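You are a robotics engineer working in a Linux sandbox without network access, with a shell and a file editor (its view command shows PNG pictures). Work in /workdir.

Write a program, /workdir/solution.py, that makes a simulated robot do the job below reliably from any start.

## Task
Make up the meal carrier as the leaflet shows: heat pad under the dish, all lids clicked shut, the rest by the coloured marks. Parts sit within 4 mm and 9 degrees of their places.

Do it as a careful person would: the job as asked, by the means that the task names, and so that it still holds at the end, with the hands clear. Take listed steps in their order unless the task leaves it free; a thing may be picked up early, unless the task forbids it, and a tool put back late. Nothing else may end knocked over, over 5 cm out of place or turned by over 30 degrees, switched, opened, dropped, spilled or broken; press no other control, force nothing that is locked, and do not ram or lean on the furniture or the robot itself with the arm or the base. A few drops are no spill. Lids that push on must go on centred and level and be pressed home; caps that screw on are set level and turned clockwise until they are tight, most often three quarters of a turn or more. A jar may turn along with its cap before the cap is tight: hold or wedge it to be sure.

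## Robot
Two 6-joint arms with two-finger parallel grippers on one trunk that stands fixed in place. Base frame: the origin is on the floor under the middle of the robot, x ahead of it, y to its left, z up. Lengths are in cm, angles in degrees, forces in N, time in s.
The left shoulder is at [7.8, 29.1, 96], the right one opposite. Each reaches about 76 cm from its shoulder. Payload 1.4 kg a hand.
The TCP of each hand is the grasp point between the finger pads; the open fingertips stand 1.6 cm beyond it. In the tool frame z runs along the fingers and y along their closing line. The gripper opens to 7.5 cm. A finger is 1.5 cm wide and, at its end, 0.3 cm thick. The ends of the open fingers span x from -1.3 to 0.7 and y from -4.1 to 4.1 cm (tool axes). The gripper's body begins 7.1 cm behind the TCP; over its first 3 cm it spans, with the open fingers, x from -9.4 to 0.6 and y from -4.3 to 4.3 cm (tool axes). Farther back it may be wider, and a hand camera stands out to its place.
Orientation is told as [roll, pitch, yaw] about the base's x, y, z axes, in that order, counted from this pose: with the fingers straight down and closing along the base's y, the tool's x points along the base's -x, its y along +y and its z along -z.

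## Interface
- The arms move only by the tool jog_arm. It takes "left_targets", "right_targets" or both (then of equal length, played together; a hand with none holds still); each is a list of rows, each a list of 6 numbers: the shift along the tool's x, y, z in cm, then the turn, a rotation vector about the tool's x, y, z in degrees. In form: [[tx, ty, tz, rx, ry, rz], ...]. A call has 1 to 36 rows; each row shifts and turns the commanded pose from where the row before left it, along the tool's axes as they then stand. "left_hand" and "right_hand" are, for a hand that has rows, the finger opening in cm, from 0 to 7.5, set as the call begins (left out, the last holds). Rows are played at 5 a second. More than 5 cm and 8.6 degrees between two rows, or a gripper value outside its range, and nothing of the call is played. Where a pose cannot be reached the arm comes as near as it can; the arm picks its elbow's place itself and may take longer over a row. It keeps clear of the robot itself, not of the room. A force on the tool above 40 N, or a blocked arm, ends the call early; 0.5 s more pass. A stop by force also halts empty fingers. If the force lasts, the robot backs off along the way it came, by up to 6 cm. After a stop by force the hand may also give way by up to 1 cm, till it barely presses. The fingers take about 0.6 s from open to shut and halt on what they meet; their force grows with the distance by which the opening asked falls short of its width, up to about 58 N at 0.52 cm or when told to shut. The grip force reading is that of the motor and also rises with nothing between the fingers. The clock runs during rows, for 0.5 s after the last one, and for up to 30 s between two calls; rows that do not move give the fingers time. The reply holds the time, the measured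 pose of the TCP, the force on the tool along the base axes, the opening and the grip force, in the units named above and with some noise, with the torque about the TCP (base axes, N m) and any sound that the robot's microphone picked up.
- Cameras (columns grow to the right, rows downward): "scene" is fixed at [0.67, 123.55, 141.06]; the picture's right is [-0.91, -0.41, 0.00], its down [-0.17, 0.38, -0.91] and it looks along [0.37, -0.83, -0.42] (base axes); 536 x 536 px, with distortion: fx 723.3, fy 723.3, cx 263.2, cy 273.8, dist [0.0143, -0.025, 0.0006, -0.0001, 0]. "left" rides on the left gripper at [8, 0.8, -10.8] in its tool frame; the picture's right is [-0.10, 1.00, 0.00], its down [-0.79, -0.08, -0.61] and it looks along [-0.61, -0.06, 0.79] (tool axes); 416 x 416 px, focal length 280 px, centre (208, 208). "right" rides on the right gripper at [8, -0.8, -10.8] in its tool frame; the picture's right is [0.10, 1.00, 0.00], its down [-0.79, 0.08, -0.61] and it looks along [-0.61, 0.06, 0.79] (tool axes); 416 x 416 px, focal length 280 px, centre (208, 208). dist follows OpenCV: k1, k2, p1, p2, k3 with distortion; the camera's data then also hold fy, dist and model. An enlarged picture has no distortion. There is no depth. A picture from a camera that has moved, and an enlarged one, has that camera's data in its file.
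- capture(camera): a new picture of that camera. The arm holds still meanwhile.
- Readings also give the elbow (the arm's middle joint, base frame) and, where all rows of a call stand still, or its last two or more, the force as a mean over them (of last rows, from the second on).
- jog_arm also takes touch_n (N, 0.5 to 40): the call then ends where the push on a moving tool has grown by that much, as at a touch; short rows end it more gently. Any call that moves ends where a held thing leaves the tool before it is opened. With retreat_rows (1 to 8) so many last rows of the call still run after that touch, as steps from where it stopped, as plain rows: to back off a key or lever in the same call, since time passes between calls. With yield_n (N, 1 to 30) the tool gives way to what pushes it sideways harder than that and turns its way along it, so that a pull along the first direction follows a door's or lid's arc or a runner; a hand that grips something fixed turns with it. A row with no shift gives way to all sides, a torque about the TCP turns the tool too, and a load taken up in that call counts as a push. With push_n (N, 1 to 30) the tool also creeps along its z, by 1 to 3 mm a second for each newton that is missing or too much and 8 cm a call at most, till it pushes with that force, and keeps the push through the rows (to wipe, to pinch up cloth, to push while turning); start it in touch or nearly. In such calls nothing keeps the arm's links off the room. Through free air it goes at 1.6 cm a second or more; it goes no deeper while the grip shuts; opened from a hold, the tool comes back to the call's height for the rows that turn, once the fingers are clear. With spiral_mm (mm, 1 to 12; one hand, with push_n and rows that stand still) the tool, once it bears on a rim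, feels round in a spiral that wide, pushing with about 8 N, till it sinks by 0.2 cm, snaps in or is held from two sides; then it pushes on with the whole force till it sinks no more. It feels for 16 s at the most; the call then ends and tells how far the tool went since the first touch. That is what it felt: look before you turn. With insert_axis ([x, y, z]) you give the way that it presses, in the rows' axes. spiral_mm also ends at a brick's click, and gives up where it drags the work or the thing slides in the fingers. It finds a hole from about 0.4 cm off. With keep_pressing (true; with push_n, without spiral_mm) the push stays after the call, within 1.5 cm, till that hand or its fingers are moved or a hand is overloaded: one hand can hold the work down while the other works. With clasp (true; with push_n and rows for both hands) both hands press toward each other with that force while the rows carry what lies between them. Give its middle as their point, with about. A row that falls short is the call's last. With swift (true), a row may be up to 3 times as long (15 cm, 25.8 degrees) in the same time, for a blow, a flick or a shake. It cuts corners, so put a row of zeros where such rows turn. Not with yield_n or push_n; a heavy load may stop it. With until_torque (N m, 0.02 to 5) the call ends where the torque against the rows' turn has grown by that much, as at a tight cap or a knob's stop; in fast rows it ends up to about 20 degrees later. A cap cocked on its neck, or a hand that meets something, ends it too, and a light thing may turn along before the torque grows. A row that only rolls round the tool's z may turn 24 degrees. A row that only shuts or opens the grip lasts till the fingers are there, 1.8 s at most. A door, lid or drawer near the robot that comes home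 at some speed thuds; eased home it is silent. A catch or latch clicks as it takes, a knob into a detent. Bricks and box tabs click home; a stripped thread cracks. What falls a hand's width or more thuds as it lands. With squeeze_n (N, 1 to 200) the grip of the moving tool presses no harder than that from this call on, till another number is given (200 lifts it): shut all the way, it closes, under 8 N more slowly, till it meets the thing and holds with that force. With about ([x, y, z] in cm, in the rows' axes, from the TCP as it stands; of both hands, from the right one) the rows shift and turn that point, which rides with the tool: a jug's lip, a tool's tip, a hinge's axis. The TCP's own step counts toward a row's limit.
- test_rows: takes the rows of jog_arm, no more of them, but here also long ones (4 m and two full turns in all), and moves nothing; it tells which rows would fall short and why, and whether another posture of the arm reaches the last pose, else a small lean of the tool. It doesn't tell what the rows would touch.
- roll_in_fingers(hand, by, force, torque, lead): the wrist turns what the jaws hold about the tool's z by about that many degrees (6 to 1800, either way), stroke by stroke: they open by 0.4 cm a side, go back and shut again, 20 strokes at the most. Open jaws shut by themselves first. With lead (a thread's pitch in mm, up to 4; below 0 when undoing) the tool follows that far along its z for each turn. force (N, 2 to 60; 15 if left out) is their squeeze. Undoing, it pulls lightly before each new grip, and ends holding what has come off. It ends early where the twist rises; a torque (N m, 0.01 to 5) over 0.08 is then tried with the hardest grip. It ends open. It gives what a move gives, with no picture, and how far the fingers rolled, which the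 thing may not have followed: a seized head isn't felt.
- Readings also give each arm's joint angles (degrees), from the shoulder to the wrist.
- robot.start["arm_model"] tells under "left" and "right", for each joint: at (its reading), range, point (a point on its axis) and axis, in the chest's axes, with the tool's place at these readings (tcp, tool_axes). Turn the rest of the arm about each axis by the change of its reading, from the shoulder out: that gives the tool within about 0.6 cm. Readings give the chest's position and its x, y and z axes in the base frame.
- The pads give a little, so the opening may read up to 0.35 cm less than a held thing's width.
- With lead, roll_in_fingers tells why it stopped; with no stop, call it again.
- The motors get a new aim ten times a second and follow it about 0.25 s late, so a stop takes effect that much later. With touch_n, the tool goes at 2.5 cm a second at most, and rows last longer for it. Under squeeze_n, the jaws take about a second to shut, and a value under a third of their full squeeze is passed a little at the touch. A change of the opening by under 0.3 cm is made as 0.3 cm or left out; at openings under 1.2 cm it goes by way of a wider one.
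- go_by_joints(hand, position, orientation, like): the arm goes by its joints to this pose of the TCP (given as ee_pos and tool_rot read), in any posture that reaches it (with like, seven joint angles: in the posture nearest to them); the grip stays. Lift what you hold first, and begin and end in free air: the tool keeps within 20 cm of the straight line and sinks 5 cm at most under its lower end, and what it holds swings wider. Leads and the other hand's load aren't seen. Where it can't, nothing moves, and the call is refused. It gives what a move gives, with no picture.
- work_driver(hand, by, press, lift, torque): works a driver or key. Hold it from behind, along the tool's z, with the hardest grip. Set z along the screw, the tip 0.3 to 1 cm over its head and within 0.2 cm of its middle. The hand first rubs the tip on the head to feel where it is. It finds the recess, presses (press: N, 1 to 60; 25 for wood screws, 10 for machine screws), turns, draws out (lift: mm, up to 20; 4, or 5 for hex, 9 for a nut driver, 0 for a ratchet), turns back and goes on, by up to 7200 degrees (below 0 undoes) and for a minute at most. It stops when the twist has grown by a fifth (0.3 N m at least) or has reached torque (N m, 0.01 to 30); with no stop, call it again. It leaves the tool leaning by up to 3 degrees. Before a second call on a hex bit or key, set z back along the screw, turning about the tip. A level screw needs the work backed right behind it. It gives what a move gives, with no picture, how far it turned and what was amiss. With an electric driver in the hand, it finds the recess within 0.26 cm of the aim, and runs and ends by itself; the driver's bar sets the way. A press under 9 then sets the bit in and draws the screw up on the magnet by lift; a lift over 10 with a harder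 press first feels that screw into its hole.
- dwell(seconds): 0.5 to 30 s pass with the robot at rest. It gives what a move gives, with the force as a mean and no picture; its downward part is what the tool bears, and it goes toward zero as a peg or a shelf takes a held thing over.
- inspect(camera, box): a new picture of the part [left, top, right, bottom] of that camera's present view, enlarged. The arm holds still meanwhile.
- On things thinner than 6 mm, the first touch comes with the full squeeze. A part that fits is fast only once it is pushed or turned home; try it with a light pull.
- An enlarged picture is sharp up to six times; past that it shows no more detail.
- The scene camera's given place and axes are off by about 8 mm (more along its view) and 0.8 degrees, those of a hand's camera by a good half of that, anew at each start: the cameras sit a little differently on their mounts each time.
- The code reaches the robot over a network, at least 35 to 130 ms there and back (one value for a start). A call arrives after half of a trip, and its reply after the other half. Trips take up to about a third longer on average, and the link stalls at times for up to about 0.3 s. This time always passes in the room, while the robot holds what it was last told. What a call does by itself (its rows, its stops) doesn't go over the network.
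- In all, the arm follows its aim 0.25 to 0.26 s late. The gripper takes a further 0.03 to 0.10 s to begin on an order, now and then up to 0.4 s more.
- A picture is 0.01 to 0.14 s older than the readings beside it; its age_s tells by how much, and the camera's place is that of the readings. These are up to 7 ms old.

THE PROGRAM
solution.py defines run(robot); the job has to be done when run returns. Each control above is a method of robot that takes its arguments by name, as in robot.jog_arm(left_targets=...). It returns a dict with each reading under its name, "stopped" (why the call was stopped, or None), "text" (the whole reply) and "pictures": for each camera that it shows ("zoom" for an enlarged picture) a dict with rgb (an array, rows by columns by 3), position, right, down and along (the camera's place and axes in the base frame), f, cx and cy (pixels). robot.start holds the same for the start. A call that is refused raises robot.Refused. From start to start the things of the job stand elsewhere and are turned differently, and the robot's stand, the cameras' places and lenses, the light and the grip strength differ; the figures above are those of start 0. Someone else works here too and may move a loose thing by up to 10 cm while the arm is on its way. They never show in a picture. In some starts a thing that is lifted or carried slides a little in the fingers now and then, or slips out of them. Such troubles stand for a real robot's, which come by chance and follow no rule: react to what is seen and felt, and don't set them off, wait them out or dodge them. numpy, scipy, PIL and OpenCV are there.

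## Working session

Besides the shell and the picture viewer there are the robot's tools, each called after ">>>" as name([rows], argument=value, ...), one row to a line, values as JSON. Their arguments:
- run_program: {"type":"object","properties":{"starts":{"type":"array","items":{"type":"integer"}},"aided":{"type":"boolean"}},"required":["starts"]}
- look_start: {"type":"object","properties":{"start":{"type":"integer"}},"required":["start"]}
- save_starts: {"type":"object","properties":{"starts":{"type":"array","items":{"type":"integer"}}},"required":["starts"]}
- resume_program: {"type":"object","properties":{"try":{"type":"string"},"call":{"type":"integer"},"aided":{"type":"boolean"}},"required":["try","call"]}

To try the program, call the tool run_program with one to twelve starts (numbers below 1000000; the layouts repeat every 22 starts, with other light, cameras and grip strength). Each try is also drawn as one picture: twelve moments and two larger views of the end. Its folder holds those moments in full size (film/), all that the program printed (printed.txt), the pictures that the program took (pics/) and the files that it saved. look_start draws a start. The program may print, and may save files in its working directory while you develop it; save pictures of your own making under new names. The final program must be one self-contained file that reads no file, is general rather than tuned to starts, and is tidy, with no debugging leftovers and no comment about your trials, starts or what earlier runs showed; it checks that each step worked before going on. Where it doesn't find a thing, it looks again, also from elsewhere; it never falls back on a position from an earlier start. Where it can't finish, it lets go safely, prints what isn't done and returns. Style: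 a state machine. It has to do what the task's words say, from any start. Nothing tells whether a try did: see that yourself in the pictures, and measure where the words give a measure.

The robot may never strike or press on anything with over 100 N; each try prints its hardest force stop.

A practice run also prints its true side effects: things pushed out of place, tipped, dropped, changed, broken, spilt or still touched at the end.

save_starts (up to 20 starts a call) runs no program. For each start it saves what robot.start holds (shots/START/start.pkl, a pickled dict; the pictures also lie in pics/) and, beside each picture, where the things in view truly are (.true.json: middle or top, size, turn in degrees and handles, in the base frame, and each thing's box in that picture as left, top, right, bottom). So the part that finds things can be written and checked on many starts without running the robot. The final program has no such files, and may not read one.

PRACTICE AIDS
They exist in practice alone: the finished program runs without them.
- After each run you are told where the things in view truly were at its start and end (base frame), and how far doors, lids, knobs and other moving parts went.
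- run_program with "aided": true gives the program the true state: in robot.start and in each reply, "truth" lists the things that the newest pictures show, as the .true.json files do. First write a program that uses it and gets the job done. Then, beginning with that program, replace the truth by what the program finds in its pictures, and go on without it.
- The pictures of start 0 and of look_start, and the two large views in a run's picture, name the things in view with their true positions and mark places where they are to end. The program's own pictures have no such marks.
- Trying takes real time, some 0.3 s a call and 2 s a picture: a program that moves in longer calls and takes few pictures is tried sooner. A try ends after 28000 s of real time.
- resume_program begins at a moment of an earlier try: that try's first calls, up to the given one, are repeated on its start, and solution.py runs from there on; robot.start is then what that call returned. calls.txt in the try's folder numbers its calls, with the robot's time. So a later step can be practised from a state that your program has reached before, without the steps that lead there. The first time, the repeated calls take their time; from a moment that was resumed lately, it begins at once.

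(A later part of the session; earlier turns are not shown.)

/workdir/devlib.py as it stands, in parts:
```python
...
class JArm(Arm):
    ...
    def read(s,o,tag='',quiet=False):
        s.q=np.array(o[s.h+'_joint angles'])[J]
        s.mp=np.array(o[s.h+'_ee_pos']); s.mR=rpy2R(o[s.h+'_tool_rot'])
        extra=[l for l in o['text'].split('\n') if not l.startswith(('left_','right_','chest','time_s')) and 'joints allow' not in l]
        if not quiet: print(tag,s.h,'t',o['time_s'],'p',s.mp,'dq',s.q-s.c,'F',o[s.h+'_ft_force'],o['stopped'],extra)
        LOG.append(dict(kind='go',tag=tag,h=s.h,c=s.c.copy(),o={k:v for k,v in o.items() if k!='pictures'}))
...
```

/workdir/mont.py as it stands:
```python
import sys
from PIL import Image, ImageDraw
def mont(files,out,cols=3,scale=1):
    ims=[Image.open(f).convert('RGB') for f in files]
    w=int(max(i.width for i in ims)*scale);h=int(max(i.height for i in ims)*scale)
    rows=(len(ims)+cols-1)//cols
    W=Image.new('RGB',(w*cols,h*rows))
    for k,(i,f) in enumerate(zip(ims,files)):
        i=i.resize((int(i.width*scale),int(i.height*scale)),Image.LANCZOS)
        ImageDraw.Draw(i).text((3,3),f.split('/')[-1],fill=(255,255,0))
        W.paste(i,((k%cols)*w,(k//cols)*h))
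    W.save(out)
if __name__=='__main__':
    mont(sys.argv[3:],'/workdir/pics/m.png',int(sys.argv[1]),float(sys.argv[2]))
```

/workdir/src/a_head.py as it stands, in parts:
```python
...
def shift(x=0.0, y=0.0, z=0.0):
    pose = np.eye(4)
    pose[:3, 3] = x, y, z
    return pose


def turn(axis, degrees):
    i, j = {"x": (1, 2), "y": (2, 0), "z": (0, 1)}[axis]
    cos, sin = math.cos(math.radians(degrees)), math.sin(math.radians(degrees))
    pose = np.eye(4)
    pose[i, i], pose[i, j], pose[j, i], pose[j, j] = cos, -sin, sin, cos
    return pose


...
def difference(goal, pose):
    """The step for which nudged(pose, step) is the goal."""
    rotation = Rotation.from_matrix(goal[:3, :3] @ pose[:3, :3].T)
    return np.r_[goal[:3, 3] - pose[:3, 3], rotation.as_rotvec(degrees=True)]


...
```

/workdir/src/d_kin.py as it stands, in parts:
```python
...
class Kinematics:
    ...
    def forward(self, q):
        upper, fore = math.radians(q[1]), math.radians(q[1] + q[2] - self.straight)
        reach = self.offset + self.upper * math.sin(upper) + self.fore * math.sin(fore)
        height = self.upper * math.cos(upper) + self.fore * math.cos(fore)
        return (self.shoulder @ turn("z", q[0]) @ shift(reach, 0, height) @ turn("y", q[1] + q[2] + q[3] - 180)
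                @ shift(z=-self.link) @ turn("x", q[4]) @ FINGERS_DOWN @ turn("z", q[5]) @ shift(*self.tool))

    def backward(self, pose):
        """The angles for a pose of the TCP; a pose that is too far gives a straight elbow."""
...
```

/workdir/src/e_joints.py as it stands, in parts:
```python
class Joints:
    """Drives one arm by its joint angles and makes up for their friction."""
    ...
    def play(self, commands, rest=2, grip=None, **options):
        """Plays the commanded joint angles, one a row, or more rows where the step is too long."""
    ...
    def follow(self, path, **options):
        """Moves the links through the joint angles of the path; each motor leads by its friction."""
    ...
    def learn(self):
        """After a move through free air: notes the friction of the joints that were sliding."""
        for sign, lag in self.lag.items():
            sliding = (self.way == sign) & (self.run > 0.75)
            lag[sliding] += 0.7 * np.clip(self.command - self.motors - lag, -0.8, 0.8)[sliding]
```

```bash
cd /workdir && head -64 runs/007_start3/printed.txt | cut -c1-170; ls runs/007_start3/pics; python3 mont.py 5 0.8 runs/007_start3/pics/1*.png
```

```text
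far err [-0.03 -0.29 -0.1  -0.29  0.18 -0.28] dq [-0.21  0.34 -0.35  0.08 -0.35 -0.02] run [  3.64  37.61 -37.59 -14.43  -0.34  23.12]
down err [ 0.2  -0.07  0.22  0.15 -0.22 -0.32] dq [-0.07  0.37 -1.14  0.62  0.14  0.3 ] run [ 0.21  0.    6.54 -6.63  0.35  0.  ]
up err [-0.16 -0.07 -0.27 -0.13  0.85 -0.18] dq [ 0.01  0.58 -0.45  0.6  -0.47  0.07] run [ 0.07 -0.74 -5.05  5.93 -0.14 -0.3 ]
down err [ 0.16 -0.01  0.04 -0.04 -0.22  0.45] dq [ 0.04  0.16 -0.34 -0.04  0.15 -0.38] run [ 0.   -0.21  6.63 -7.15  0.47 -0.07]
up err [-0.11 -0.03 -0.41 -0.11  0.63 -0.12] dq [ 0.04  0.42  0.16 -0.04 -0.37  0.08] run [ 0.   -0.53 -5.84  6.59 -0.15  0.38]
down err [-0.    0.13  0.05  0.05 -0.03  0.52] dq [ 0.12 -0.17  0.17 -0.01  0.15 -0.37] run [ 0.    0.    6.02 -6.52  0.37 -0.08]
up err [-0.03  0.02 -0.23 -0.06  0.28 -0.2 ] dq [ 0.07  0.19  0.16 -0.12 -0.22  0.21] run [-0.12 -0.2  -6.36  6.56 -0.15  0.37]
down err [ 0.05  0.   -0.15  0.06  0.12  0.19] dq [ 0.02  0.33 -0.24  0.05  0.05 -0.16] run [-0.07  0.18  6.02 -6.44  0.22 -0.21]
centre [-0.07 -0.05  0.    0.03  0.07 -0.08]
stroke 1.0 1 2
[[-0.05  0.1  -0.15  0.08  0.02  0.01]
 [ 0.02  0.    0.02 -0.04 -0.    0.  ]
 [-0.02 -0.01 -0.04  0.01 -0.01 -0.03]
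 [ 0.34  0.51 -0.12  0.24  0.18 -0.61]
 [ 0.48 -0.27  0.27 -0.01 -0.03 -0.16]
 [ 0.03 -0.01 -0.    0.02  0.01 -0.03]]
stroke 1.5 2 4
[[-0.02  0.03 -0.1   0.04 -0.06  0.04]
 [ 0.02 -0.02  0.01  0.01  0.01  0.01]
 [ 0.01 -0.   -0.02 -0.02 -0.02  0.02]
 [ 0.46 -0.46 -0.37  0.54 -0.23  0.01]
 [ 0.09 -0.18  0.38 -0.23  0.18 -0.07]
 [-0.01  0.01  0.01  0.01 -0.01  0.  ]]
stroke 1.0 4 2
[[ 0.02  0.01  0.01 -0.01  0.03  0.04]
 [-0.01  0.01 -0.01  0.01 -0.02  0.01]
 [-0.01 -0.02  0.01 -0.02  0.   -0.03]
 [ 0.23 -0.21 -0.12  0.17  0.12  0.14]
 [-0.06 -0.12  0.08  0.08 -0.01 -0.07]
 [-0.04  0.    0.01 -0.    0.01  0.01]]
j2 [-0.15  0.16  0.06  0.07  0.44 -0.01]
j2 [-0.02  0.28 -0.    0.01 -0.02 -0.01]
j2 [ 0.09  0.06  0.01 -0.02 -0.02  0.02]
j2 [-0.01  0.06  0.05  0.06  0.03 -0.01]
far err [ 0.4  -0.13  0.19 -0.29 -0.63 -0.31] dq [ 0.05  0.47 -1.05 -0.11 -0.26  0.26] run [ 6.16  0.   -9.74 -6.5  -0.33  1.36]
down err [0.04 0.13 0.09 0.13 0.03 0.58] dq [ 0.07  0.07 -0.35  0.35  0.34 -0.39] run [ 0.   -0.12  7.25 -6.44  0.26 -0.26]
up err [ 0.05 -0.   -0.24 -0.04  0.19 -0.09] dq [ 0.05  0.38 -0.18 -0.04 -0.15  0.09] run [-0.07 -0.42 -5.85  6.21 -0.34  0.39]
down err [ 0.05 -0.02  0.09 -0.13 -0.11  0.1 ] dq [ 0.02 -0.03 -0.12  0.01 -0.04 -0.11] run [ 0.    0.    6.38 -6.51  0.15 -0.09]
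up err [-0.    0.08 -0.32  0.27  0.23  0.25] dq [-0.    0.31  0.09 -0.1   0.29 -0.13] run [ 0.   -0.32 -6.08  6.54  0.    0.11]
down err [-0.15 -0.07 -0.12 -0.18  0.27 -0.38] dq [-0.01 -0.1   0.39 -0.08 -0.4   0.21] run [ 0.    0.    6.11 -6.45 -0.29  0.13]
up err [ 0.08  0.01  0.14  0.15 -0.05  0.16] dq [-0.02  0.25 -0.76  0.51  0.23 -0.09] run [ 0.   -0.25 -6.59  6.64  0.4  -0.21]
down err [ 0.03 -0.12 -0.15 -0.07  0.1  -0.21] dq [-0.07  0.3  -0.22 -0.   -0.15  0.08] run [ 0.    0.1   6.96 -7.06 -0.23  0.09]
centre [ 0.01 -0.01  0.07 -0.06 -0.07 -0.02]
stroke 1.0 1 2
[[-0.09  0.02  0.04 -0.03  0.06 -0.01]
 [-0.03 -0.01  0.02  0.01  0.04  0.  ]
 [ 0.02 -0.02  0.01  0.02 -0.03  0.  ]
 [-0.38 -0.19 -0.07  0.03  0.47 -0.04]
 [ 0.23  0.16 -0.16 -0.06 -0.06 -0.14]
 [-0.03  0.    0.01 -0.01  0.02 -0.  ]]
stroke 1.5 2 4
[[-0.03 -0.05  0.07 -0.04 -0.03  0.05]
 [-0.02  0.02 -0.02  0.03 -0.04  0.01]
 [-0.02 -0.01  0.01  0.01  0.08 -0.02]
 [-0.17  0.29 -0.23 -0.12 -0.41  0.09]
 [ 0.14  0.19 -0.29  0.37 -0.02 -0.15]
 [-0.01  0.09 -0.02 -0.01 -0.07  0.08]]
stroke 1.0 4 2
[[-0.06  0.01  0.01 -0.05  0.03 -0.02]
 [ 0.    0.   -0.01  0.02  0.   -0.01]
 [ 0.04  0.02 -0.02  0.01 -0.03  0.01]
 [ 0.56 -0.45  0.21  0.49 -0.24  0.43]
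 [-0.   -0.02  0.02  0.06 -0.03 -0.12]
 [-0.05 -0.03  0.07 -0.04 -0.03  0.04]]
000_left.json
000_left.png
000_right.json
000_right.png
000_scene.json
000_scene.png
126_zoom.json
126_zoom.png
128_zoom.json
128_zoom.png
131_zoom.json
131_zoom.png
134_zoom.json
134_zoom.png
136_zoom.json
136_zoom.png
140_left.json
140_left.png
143_left.json
143_left.png
145_left.json
145_left.png
147_left.json
147_left.png
149_left.json
149_left.png
151_right.json
151_right.png
153_right.json
153_right.png
156_right.json
156_right.png
158_right.json
158_right.png
160_right.json
160_right.png
```

View /workdir/pics/m.png

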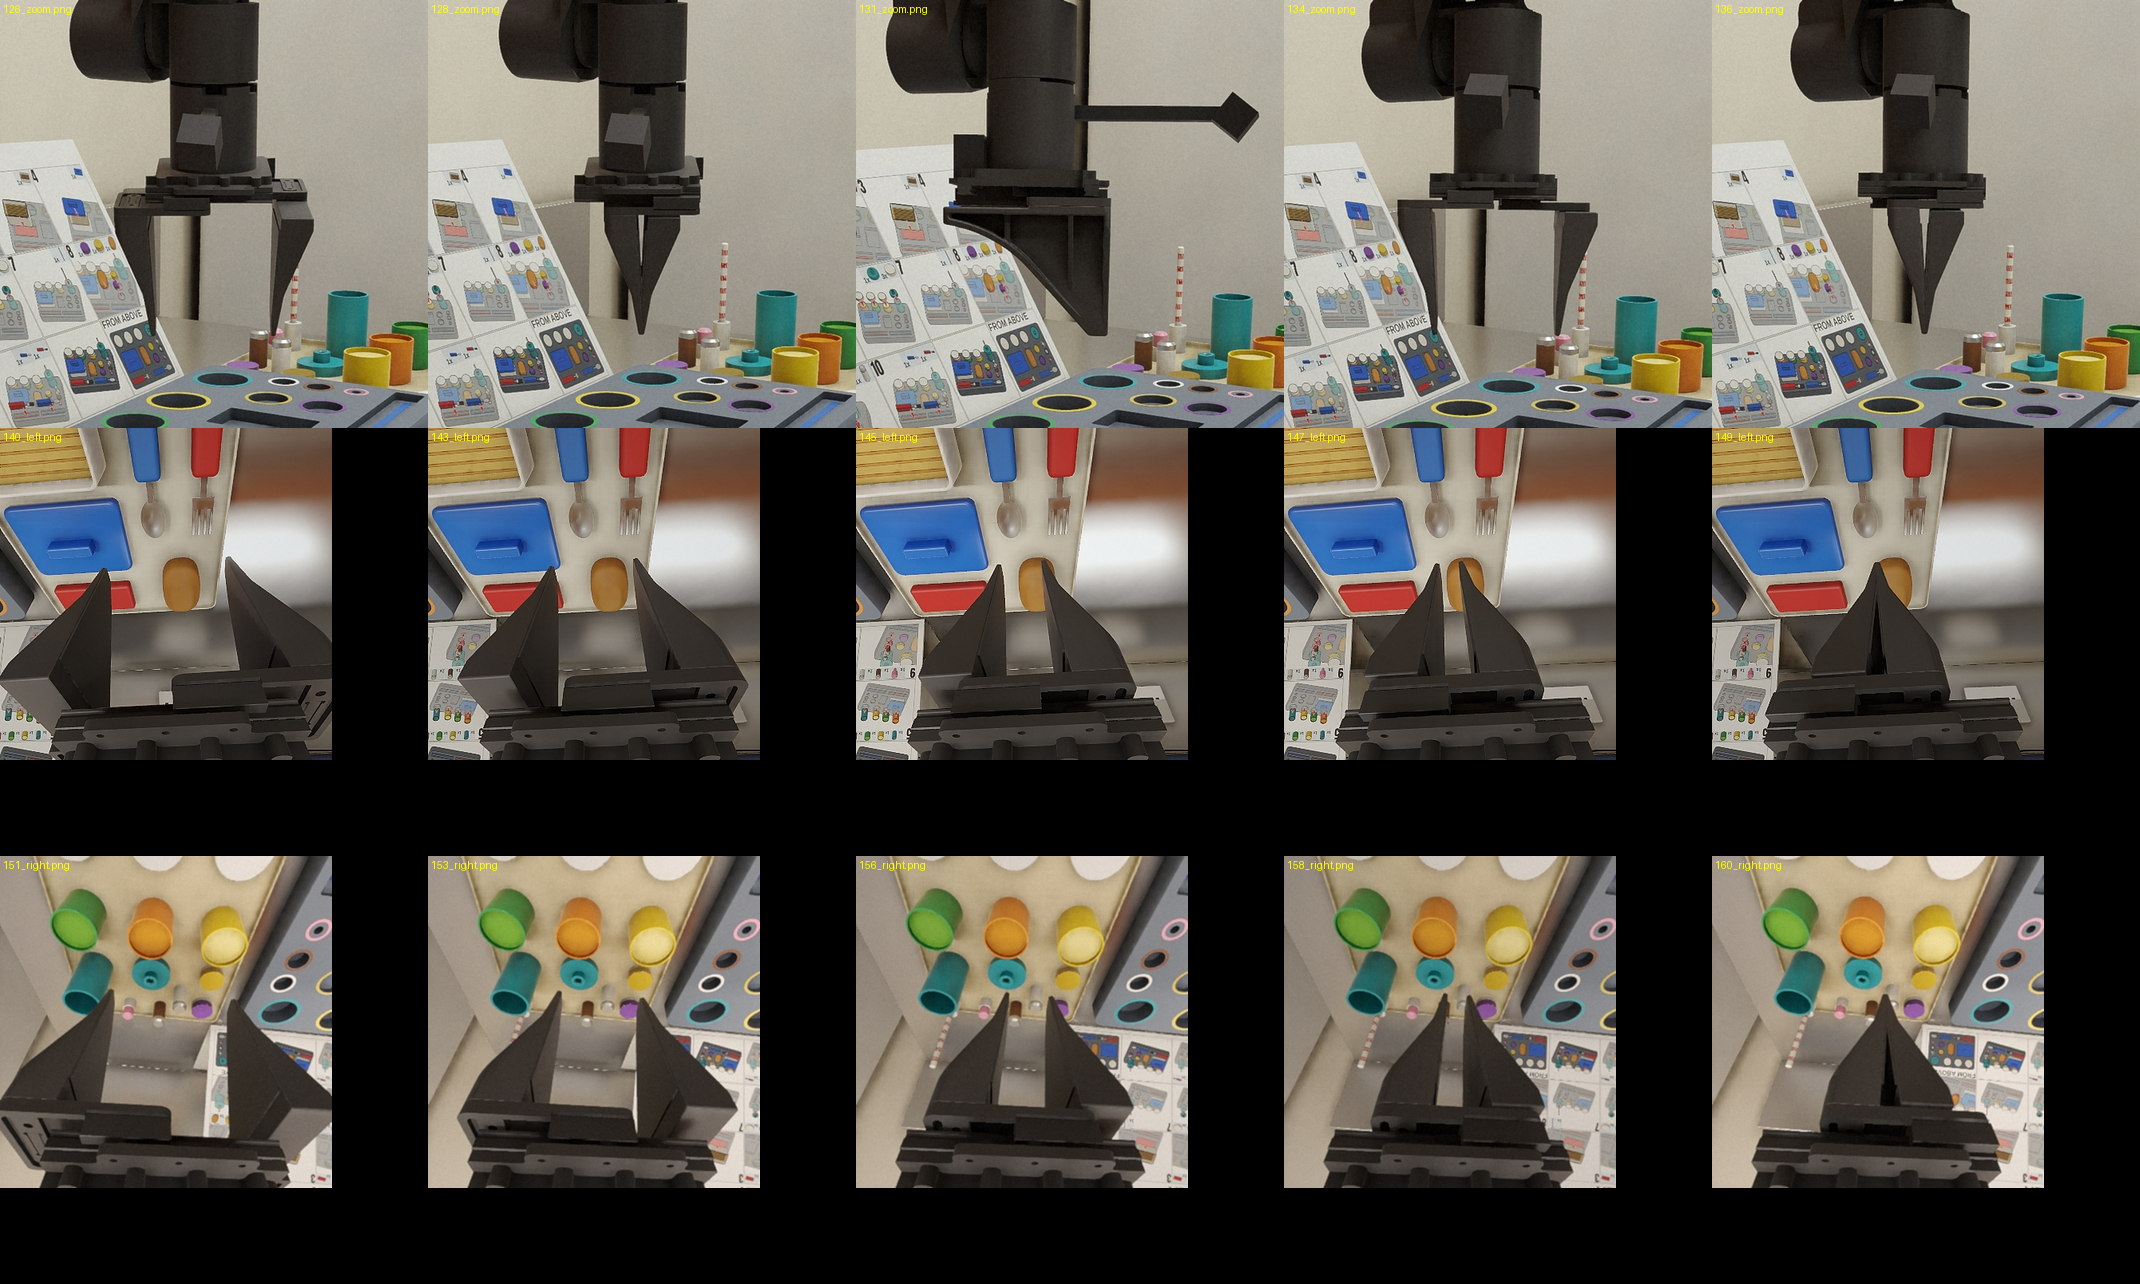

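```bash
cd /workdir && cat > solution.py <<'E'
import pickle
for f in ('a_head','d_kin','e_joints'): exec(open(f'/workdir/src/{f}.py').read())
np.set_printoptions(precision=2,suppress=True,linewidth=200)
def P(x,y,z,yaw,tilt): return shift(x,y,z)@turn('z',yaw)@turn('y',-tilt)@FINGERS_DOWN
def goto(A,T,n=None,tag='',**k):
    g=A.kin.backward(T)
    if n is None:
        d=difference(T,A.kin.forward(A.q));n=int(max(np.linalg.norm(d[:3])/2.5,np.linalg.norm(d[3:])/6))+2
    A.follow(np.linspace(A.q,g,n+1)[1:],**k);A.learn()
def run(robot):
    L=Joints(robot,'left');LOG=[]
    rng=np.random.default_rng(0)
    for T in [P(50,12,88,-20,15),P(58,15,88,-15,28)]:
        for i in range(2): goto(L,shift(2,3,3)@T@turn('z',5)@turn('x',4));goto(L,T)
        print(L.lag)
        mid=(L.lag[1]+L.lag[-1])/2;half=(L.lag[1]-L.lag[-1])/2
        L.play([L.motors+mid])
        for js in ([0,3,4,5],[1,4],[2]):
          for hold in (1,2):
            for x in (0,.2,.4,.6,.8,1.1,1.5):
              out=[]
              for s in (1,-1):
                q0=L.motors.copy();c=q0+mid;b=c.copy();b[js]+=s*(half+x*np.array([.5,1,1,1,1,1]))[js]
                L.play([b]*hold+[c],rest=1);out.append((L.motors-q0)[js]);LOG.append((js,hold,x,s,L.motors-q0))
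              print(js,hold,x,*out)
    pickle.dump(LOG,open('log.pkl','wb'))
E
```

```text
(no output)
```

>>> run_program(starts=[3])

```text
start 3: the program ran to its end; ended at 238 s after 178 calls; force stops 0; side effects: none; picture: runs/008_start3/film.png
truly, at the start (base frame, cm): meal carrier middle [51.8, 5.4, 77.8], turned -91.0 degrees; heat pad middle [63.8, 33.1, 77.2], turned -91.0 degrees; dinner dish middle [43.1, 33.5, 78.7], turned -91.0 degrees; finger roll middle [62.3, 45.5, 78.4], turned -91.0 degrees; easy grip fork middle [46.8, 48.2, 77.4], turned -1.0 degrees; easy grip spoon middle [46.7, 43.0, 77.4], turned -1.0 degrees; soup pot middle [48.9, -27.6, 78.9], turned -91.0 degrees; pea pot middle [48.8, -35.9, 78.9], turned -91.0 degrees; custard pot middle [49.0, -19.3, 78.9], turned -91.0 degrees; feeding cup middle [57.1, -36.0, 80.4], turned -91.0 degrees; drinking straw middle [64.5, -36.8, 83.1], turned -91.0 degrees; butter portion middle [56.5, -18.7, 77.3], turned -91.0 degrees; jam portion middle [63.3, -18.8, 77.3], turned -91.0 degrees; little salt pot middle [60.4, -23.0, 78.6], turned -91.0 degrees; little pepper pot middle [64.6, -26.0, 78.6], turned -91.0 degrees; diet peg middle [64.6, -31.3, 78.3], turned -91.0 degrees
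truly, at the end (base frame, cm): meal carrier middle [51.8, 5.4, 77.8], turned -91.0 degrees; heat pad middle [63.8, 33.1, 77.2], turned -91.0 degrees; dinner dish middle [43.1, 33.5, 78.7], turned -91.0 degrees; finger roll middle [62.3, 45.5, 78.4], turned -91.0 degrees; easy grip fork middle [46.8, 48.2, 77.4], turned -1.0 degrees; easy grip spoon middle [46.7, 43.0, 77.4], turned -1.0 degrees; soup pot middle [48.9, -27.6, 78.9], turned -91.0 degrees; pea pot middle [48.8, -35.9, 78.9], turned -91.0 degrees; custard pot middle [49.0, -19.3, 78.9], turned -91.0 degrees; feeding cup middle [57.1, -36.0, 80.4], turned -91.0 degrees; drinking straw middle [64.5, -36.8, 83.1], turned -91.0 degrees; butter portion middle [56.5, -18.7, 77.3], turned -91.0 degrees; jam portion middle [63.3, -18.8, 77.3], turned -91.0 degrees; little salt pot middle [60.4, -23.0, 78.6], turned -91.0 degrees; little pepper pot middle [64.6, -26.0, 78.6], turned -91.0 degrees; diet peg middle [64.6, -31.3, 78.3], turned -91.0 degrees
1, 4] 2 0.4 [0.04 0.09] [-0.04 -0.4 ]
[1, 4] 2 0.6 [0.2  0.39] [-0.1  -0.39]
[1, 4] 2 0.8 [0.73 0.6 ] [-0.26 -0.56]
[1, 4] 2 1.1 [0.76 0.57] [-0.79 -0.8 ]
[1, 4] 2 1.5 [1.69 1.  ] [-1.31 -1.01]
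[2] 1 0 [-0.19] [-0.08]
[2] 1 0.2 [-0.] [-0.]
[2] 1 0.4 [-0.] [-0.29]
[2] 1 0.6 [0.22] [-0.46]
[2] 1 0.8 [-0.09] [-0.31]
[2] 1 1.1 [-0.1] [-0.62]
[2] 1 1.5 [0.81] [-0.99]
[2] 2 0 [-0.02] [-0.1]
[2] 2 0.2 [0.] [-0.98]
[2] 2 0.4 [0.28] [-0.74]
[2] 2 0.6 [0.] [-1.31]
[2] 2 0.8 [0.4] [-0.94]
[2] 2 1.1 [0.57] [-0.66]
[2] 2 1.5 [0.83] [-1.6]
{1: array([0.25, 2.04, 0.76, 1.39, 0.74, 0.96]), -1: array([-0.13, -2.23, -1.55, -1.  , -0.93, -0.55])}
[0, 3, 4, 5] 1 0 [-0.    0.22  0.1  -0.  ] [ 0.07 -0.04 -0.08  0.02]
[0, 3, 4, 5] 1 0.2 [-0.02  0.51 -0.01 -0.01] [ 0.    0.04 -0.    0.  ]
[0, 3, 4, 5] 1 0.4 [-0.05  0.41 -0.    0.08] [ 0.04 -0.    0.   -0.08]
[0, 3, 4, 5] 1 0.6 [-0.06  0.47  0.    0.01] [-0.02  0.   -0.02 -0.1 ]
[0, 3, 4, 5] 1 0.8 [-0.02  0.44  0.02  0.28] [ 0.03 -0.01 -0.1  -0.18]
[0, 3, 4, 5] 1 1.1 [ 0.04  0.69 -0.01  0.49] [-0.02 -0.12 -0.2  -0.2 ]
[0, 3, 4, 5] 1 1.5 [0.   0.83 0.19 0.67] [-0.05 -0.21 -0.31 -0.46]
[0, 3, 4, 5] 2 0 [-0.01  0.22  0.02  0.09] [ 0.05  0.07 -0.09  0.02]
[0, 3, 4, 5] 2 0.2 [-0.02  0.27 -0.01  0.28] [-0.07 -0.07  0.03 -0.12]
[0, 3, 4, 5] 2 0.4 [-0.01  0.76 -0.09  0.38] [ 0.02 -0.09 -0.26 -0.19]
[0, 3, 4, 5] 2 0.6 [-0.03  0.7   0.04  0.51] [ 0.07  0.04 -0.35 -0.2 ]
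[0, 3, 4, 5] 2 0.8 [-0.05  1.1   0.12  0.7 ] [-0.04 -0.17 -0.48 -0.46]
[0, 3, 4, 5] 2 1.1 [0.01 1.34 0.31 0.78] [-0.09 -0.6  -0.63 -0.52]
[0, 3, 4, 5] 2 1.5 [0.08 1.48 0.53 0.62] [-0.26 -0.93 -0.83 -0.8 ]
[1, 4] 1 0 [ 0.02 -0.17] [-0.01 -0.03]
[1, 4] 1 0.2 [0.01 0.05] [-0.04 -0.04]
[1, 4] 1 0.4 [0.04 0.03] [-0.01 -0.03]
[1, 4] 1 0.6 [0.01 0.03] [-0.02 -0.03]
[1, 4] 1 0.8 [0.   0.04] [ 0.01 -0.05]
[1, 4] 1 1.1 [0.12 0.14] [-0.   -0.09]
[1, 4] 1 1.5 [0.18 0.4 ] [-0.15 -0.3 ]
[1, 4] 2 0 [ 0.47 -0.04] [ 0.02 -0.06]
[1, 4] 2 0.2 [0.01 0.06] [-0.07 -0.17]
[1, 4] 2 0.4 [0.53 0.11] [ 0.01 -0.03]
[1, 4] 2 0.6 [0.57 0.03] [-0.03 -0.29]
[1, 4] 2 0.8 [1.53 0.27] [-0.01 -0.38]
[1, 4] 2 1.1 [1.06 0.32] [-0.53 -0.61]
[1, 4] 2 1.5 [1.71 0.76] [-0.93 -1.  ]
[2] 1 0 [0.17] [-0.01]
[2] 1 0.2 [0.02] [0.01]
[2] 1 0.4 [0.39] [-0.1]
[2] 1 0.6 [0.08] [-0.56]
[2] 1 0.8 [-0.1] [-1.16]
[2] 1 1.1 [0.39] [-0.22]
[2] 1 1.5 [0.22] [-0.7]
[2] 2 0 [0.46] [-0.]
[2] 2 0.2 [0.34] [-0.75]
[2] 2 0.4 [0.04] [-1.03]
[2] 2 0.6 [0.5] [-0.79]
[2] 2 0.8 [0.39] [-0.57]
[2] 2 1.1 [1.01] [-0.74]
[2] 2 1.5 [1.19] [-1.08]
```

```bash
cd /workdir && cat $(ls -d runs/* | tail -1)/printed.txt | cut -c1-170
```

```text
{1: array([0.37, 1.65, 0.63, 1.23, 1.09, 0.94]), -1: array([-0.33, -2.11, -1.42, -0.84, -1.04, -0.7 ])}
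[0, 3, 4, 5] 1 0 [ 0.02 -0.    0.    0.01] [-0.01 -0.08 -0.   -0.01]
[0, 3, 4, 5] 1 0.2 [0.01 0.05 0.   0.04] [-0.01 -0.05 -0.   -0.  ]
[0, 3, 4, 5] 1 0.4 [ 0.09  0.22 -0.    0.2 ] [-0.01 -0.01 -0.   -0.  ]
[0, 3, 4, 5] 1 0.6 [ 0.03  0.1  -0.01  0.31] [-0.07 -0.    0.01  0.01]
[0, 3, 4, 5] 1 0.8 [-0.01  0.47  0.13  0.35] [-0.   -0.   -0.2   0.04]
[0, 3, 4, 5] 1 1.1 [-0.08  0.56  0.2   0.4 ] [-0.02 -0.25 -0.21 -0.3 ]
[0, 3, 4, 5] 1 1.5 [-0.01  0.79  0.31  0.59] [-0.05 -0.5  -0.32 -0.41]
[0, 3, 4, 5] 2 0 [ 0.04  0.11 -0.1   0.25] [-0.07 -0.01 -0.    0.03]
[0, 3, 4, 5] 2 0.2 [-0.05  0.32  0.11  0.25] [-0.03  0.05 -0.08 -0.01]
[0, 3, 4, 5] 2 0.4 [-0.    0.13  0.06  0.4 ] [ 0.03 -0.1  -0.21 -0.09]
[0, 3, 4, 5] 2 0.6 [-0.01  0.7   0.24  0.59] [-0.05 -0.21 -0.22 -0.32]
[0, 3, 4, 5] 2 0.8 [-0.04  0.91  0.44  0.58] [-0.01 -0.78 -0.42 -0.66]
[0, 3, 4, 5] 2 1.1 [0.05 1.13 0.62 0.57] [-0.2  -0.91 -0.52 -0.7 ]
[0, 3, 4, 5] 2 1.5 [0.18 1.17 0.8  0.92] [-0.34 -0.59 -0.81 -0.75]
[1, 4] 1 0 [-0.01 -0.09] [-0.04 -0.  ]
[1, 4] 1 0.2 [0.04 0.  ] [-0.05 -0.01]
[1, 4] 1 0.4 [0.04 0.  ] [-0.05  0.01]
[1, 4] 1 0.6 [0.06 0.01] [-0.05 -0.  ]
[1, 4] 1 0.8 [0.05 0.09] [-0.01 -0.09]
[1, 4] 1 1.1 [0.13 0.09] [-0.02 -0.11]
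[1, 4] 1 1.5 [0.33 0.21] [-0.24 -0.39]
[1, 4] 2 0 [ 0.03 -0.1 ] [-0.06  0.  ]
[1, 4] 2 0.2 [0.01 0.09] [-0.02 -0.09]
[1, 4] 2 0.4 [0.04 0.09] [-0.04 -0.4 ]
[1, 4] 2 0.6 [0.2  0.39] [-0.1  -0.39]
[1, 4] 2 0.8 [0.73 0.6 ] [-0.26 -0.56]
[1, 4] 2 1.1 [0.76 0.57] [-0.79 -0.8 ]
[1, 4] 2 1.5 [1.69 1.  ] [-1.31 -1.01]
[2] 1 0 [-0.19] [-0.08]
[2] 1 0.2 [-0.] [-0.]
[2] 1 0.4 [-0.] [-0.29]
[2] 1 0.6 [0.22] [-0.46]
[2] 1 0.8 [-0.09] [-0.31]
[2] 1 1.1 [-0.1] [-0.62]
[2] 1 1.5 [0.81] [-0.99]
[2] 2 0 [-0.02] [-0.1]
[2] 2 0.2 [0.] [-0.98]
[2] 2 0.4 [0.28] [-0.74]
[2] 2 0.6 [0.] [-1.31]
[2] 2 0.8 [0.4] [-0.94]
[2] 2 1.1 [0.57] [-0.66]
[2] 2 1.5 [0.83] [-1.6]
{1: array([0.25, 2.04, 0.76, 1.39, 0.74, 0.96]), -1: array([-0.13, -2.23, -1.55, -1.  , -0.93, -0.55])}
[0, 3, 4, 5] 1 0 [-0.    0.22  0.1  -0.  ] [ 0.07 -0.04 -0.08  0.02]
[0, 3, 4, 5] 1 0.2 [-0.02  0.51 -0.01 -0.01] [ 0.    0.04 -0.    0.  ]
[0, 3, 4, 5] 1 0.4 [-0.05  0.41 -0.    0.08] [ 0.04 -0.    0.   -0.08]
[0, 3, 4, 5] 1 0.6 [-0.06  0.47  0.    0.01] [-0.02  0.   -0.02 -0.1 ]
[0, 3, 4, 5] 1 0.8 [-0.02  0.44  0.02  0.28] [ 0.03 -0.01 -0.1  -0.18]
[0, 3, 4, 5] 1 1.1 [ 0.04  0.69 -0.01  0.49] [-0.02 -0.12 -0.2  -0.2 ]
[0, 3, 4, 5] 1 1.5 [0.   0.83 0.19 0.67] [-0.05 -0.21 -0.31 -0.46]
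[0, 3, 4, 5] 2 0 [-0.01  0.22  0.02  0.09] [ 0.05  0.07 -0.09  0.02]
[0, 3, 4, 5] 2 0.2 [-0.02  0.27 -0.01  0.28] [-0.07 -0.07  0.03 -0.12]
[0, 3, 4, 5] 2 0.4 [-0.01  0.76 -0.09  0.38] [ 0.02 -0.09 -0.26 -0.19]
[0, 3, 4, 5] 2 0.6 [-0.03  0.7   0.04  0.51] [ 0.07  0.04 -0.35 -0.2 ]
[0, 3, 4, 5] 2 0.8 [-0.05  1.1   0.12  0.7 ] [-0.04 -0.17 -0.48 -0.46]
[0, 3, 4, 5] 2 1.1 [0.01 1.34 0.31 0.78] [-0.09 -0.6  -0.63 -0.52]
[0, 3, 4, 5] 2 1.5 [0.08 1.48 0.53 0.62] [-0.26 -0.93 -0.83 -0.8 ]
[1, 4] 1 0 [ 0.02 -0.17] [-0.01 -0.03]
[1, 4] 1 0.2 [0.01 0.05] [-0.04 -0.04]
[1, 4] 1 0.4 [0.04 0.03] [-0.01 -0.03]
[1, 4] 1 0.6 [0.01 0.03] [-0.02 -0.03]
[1, 4] 1 0.8 [0.   0.04] [ 0.01 -0.05]
[1, 4] 1 1.1 [0.12 0.14] [-0.   -0.09]
[1, 4] 1 1.5 [0.18 0.4 ] [-0.15 -0.3 ]
[1, 4] 2 0 [ 0.47 -0.04] [ 0.02 -0.06]
[1, 4] 2 0.2 [0.01 0.06] [-0.07 -0.17]
[1, 4] 2 0.4 [0.53 0.11] [ 0.01 -0.03]
[1, 4] 2 0.6 [0.57 0.03] [-0.03 -0.29]
[1, 4] 2 0.8 [1.53 0.27] [-0.01 -0.38]
[1, 4] 2 1.1 [1.06 0.32] [-0.53 -0.61]
[1, 4] 2 1.5 [1.71 0.76] [-0.93 -1.  ]
[2] 1 0 [0.17] [-0.01]
[2] 1 0.2 [0.02] [0.01]
[2] 1 0.4 [0.39] [-0.1]
[2] 1 0.6 [0.08] [-0.56]
[2] 1 0.8 [-0.1] [-1.16]
[2] 1 1.1 [0.39] [-0.22]
[2] 1 1.5 [0.22] [-0.7]
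[2] 2 0 [0.46] [-0.]
[2] 2 0.2 [0.34] [-0.75]
[2] 2 0.4 [0.04] [-1.03]
[2] 2 0.6 [0.5] [-0.79]
[2] 2 0.8 [0.39] [-0.57]
[2] 2 1.1 [1.01] [-0.74]
[2] 2 1.5 [1.19] [-1.08]
```

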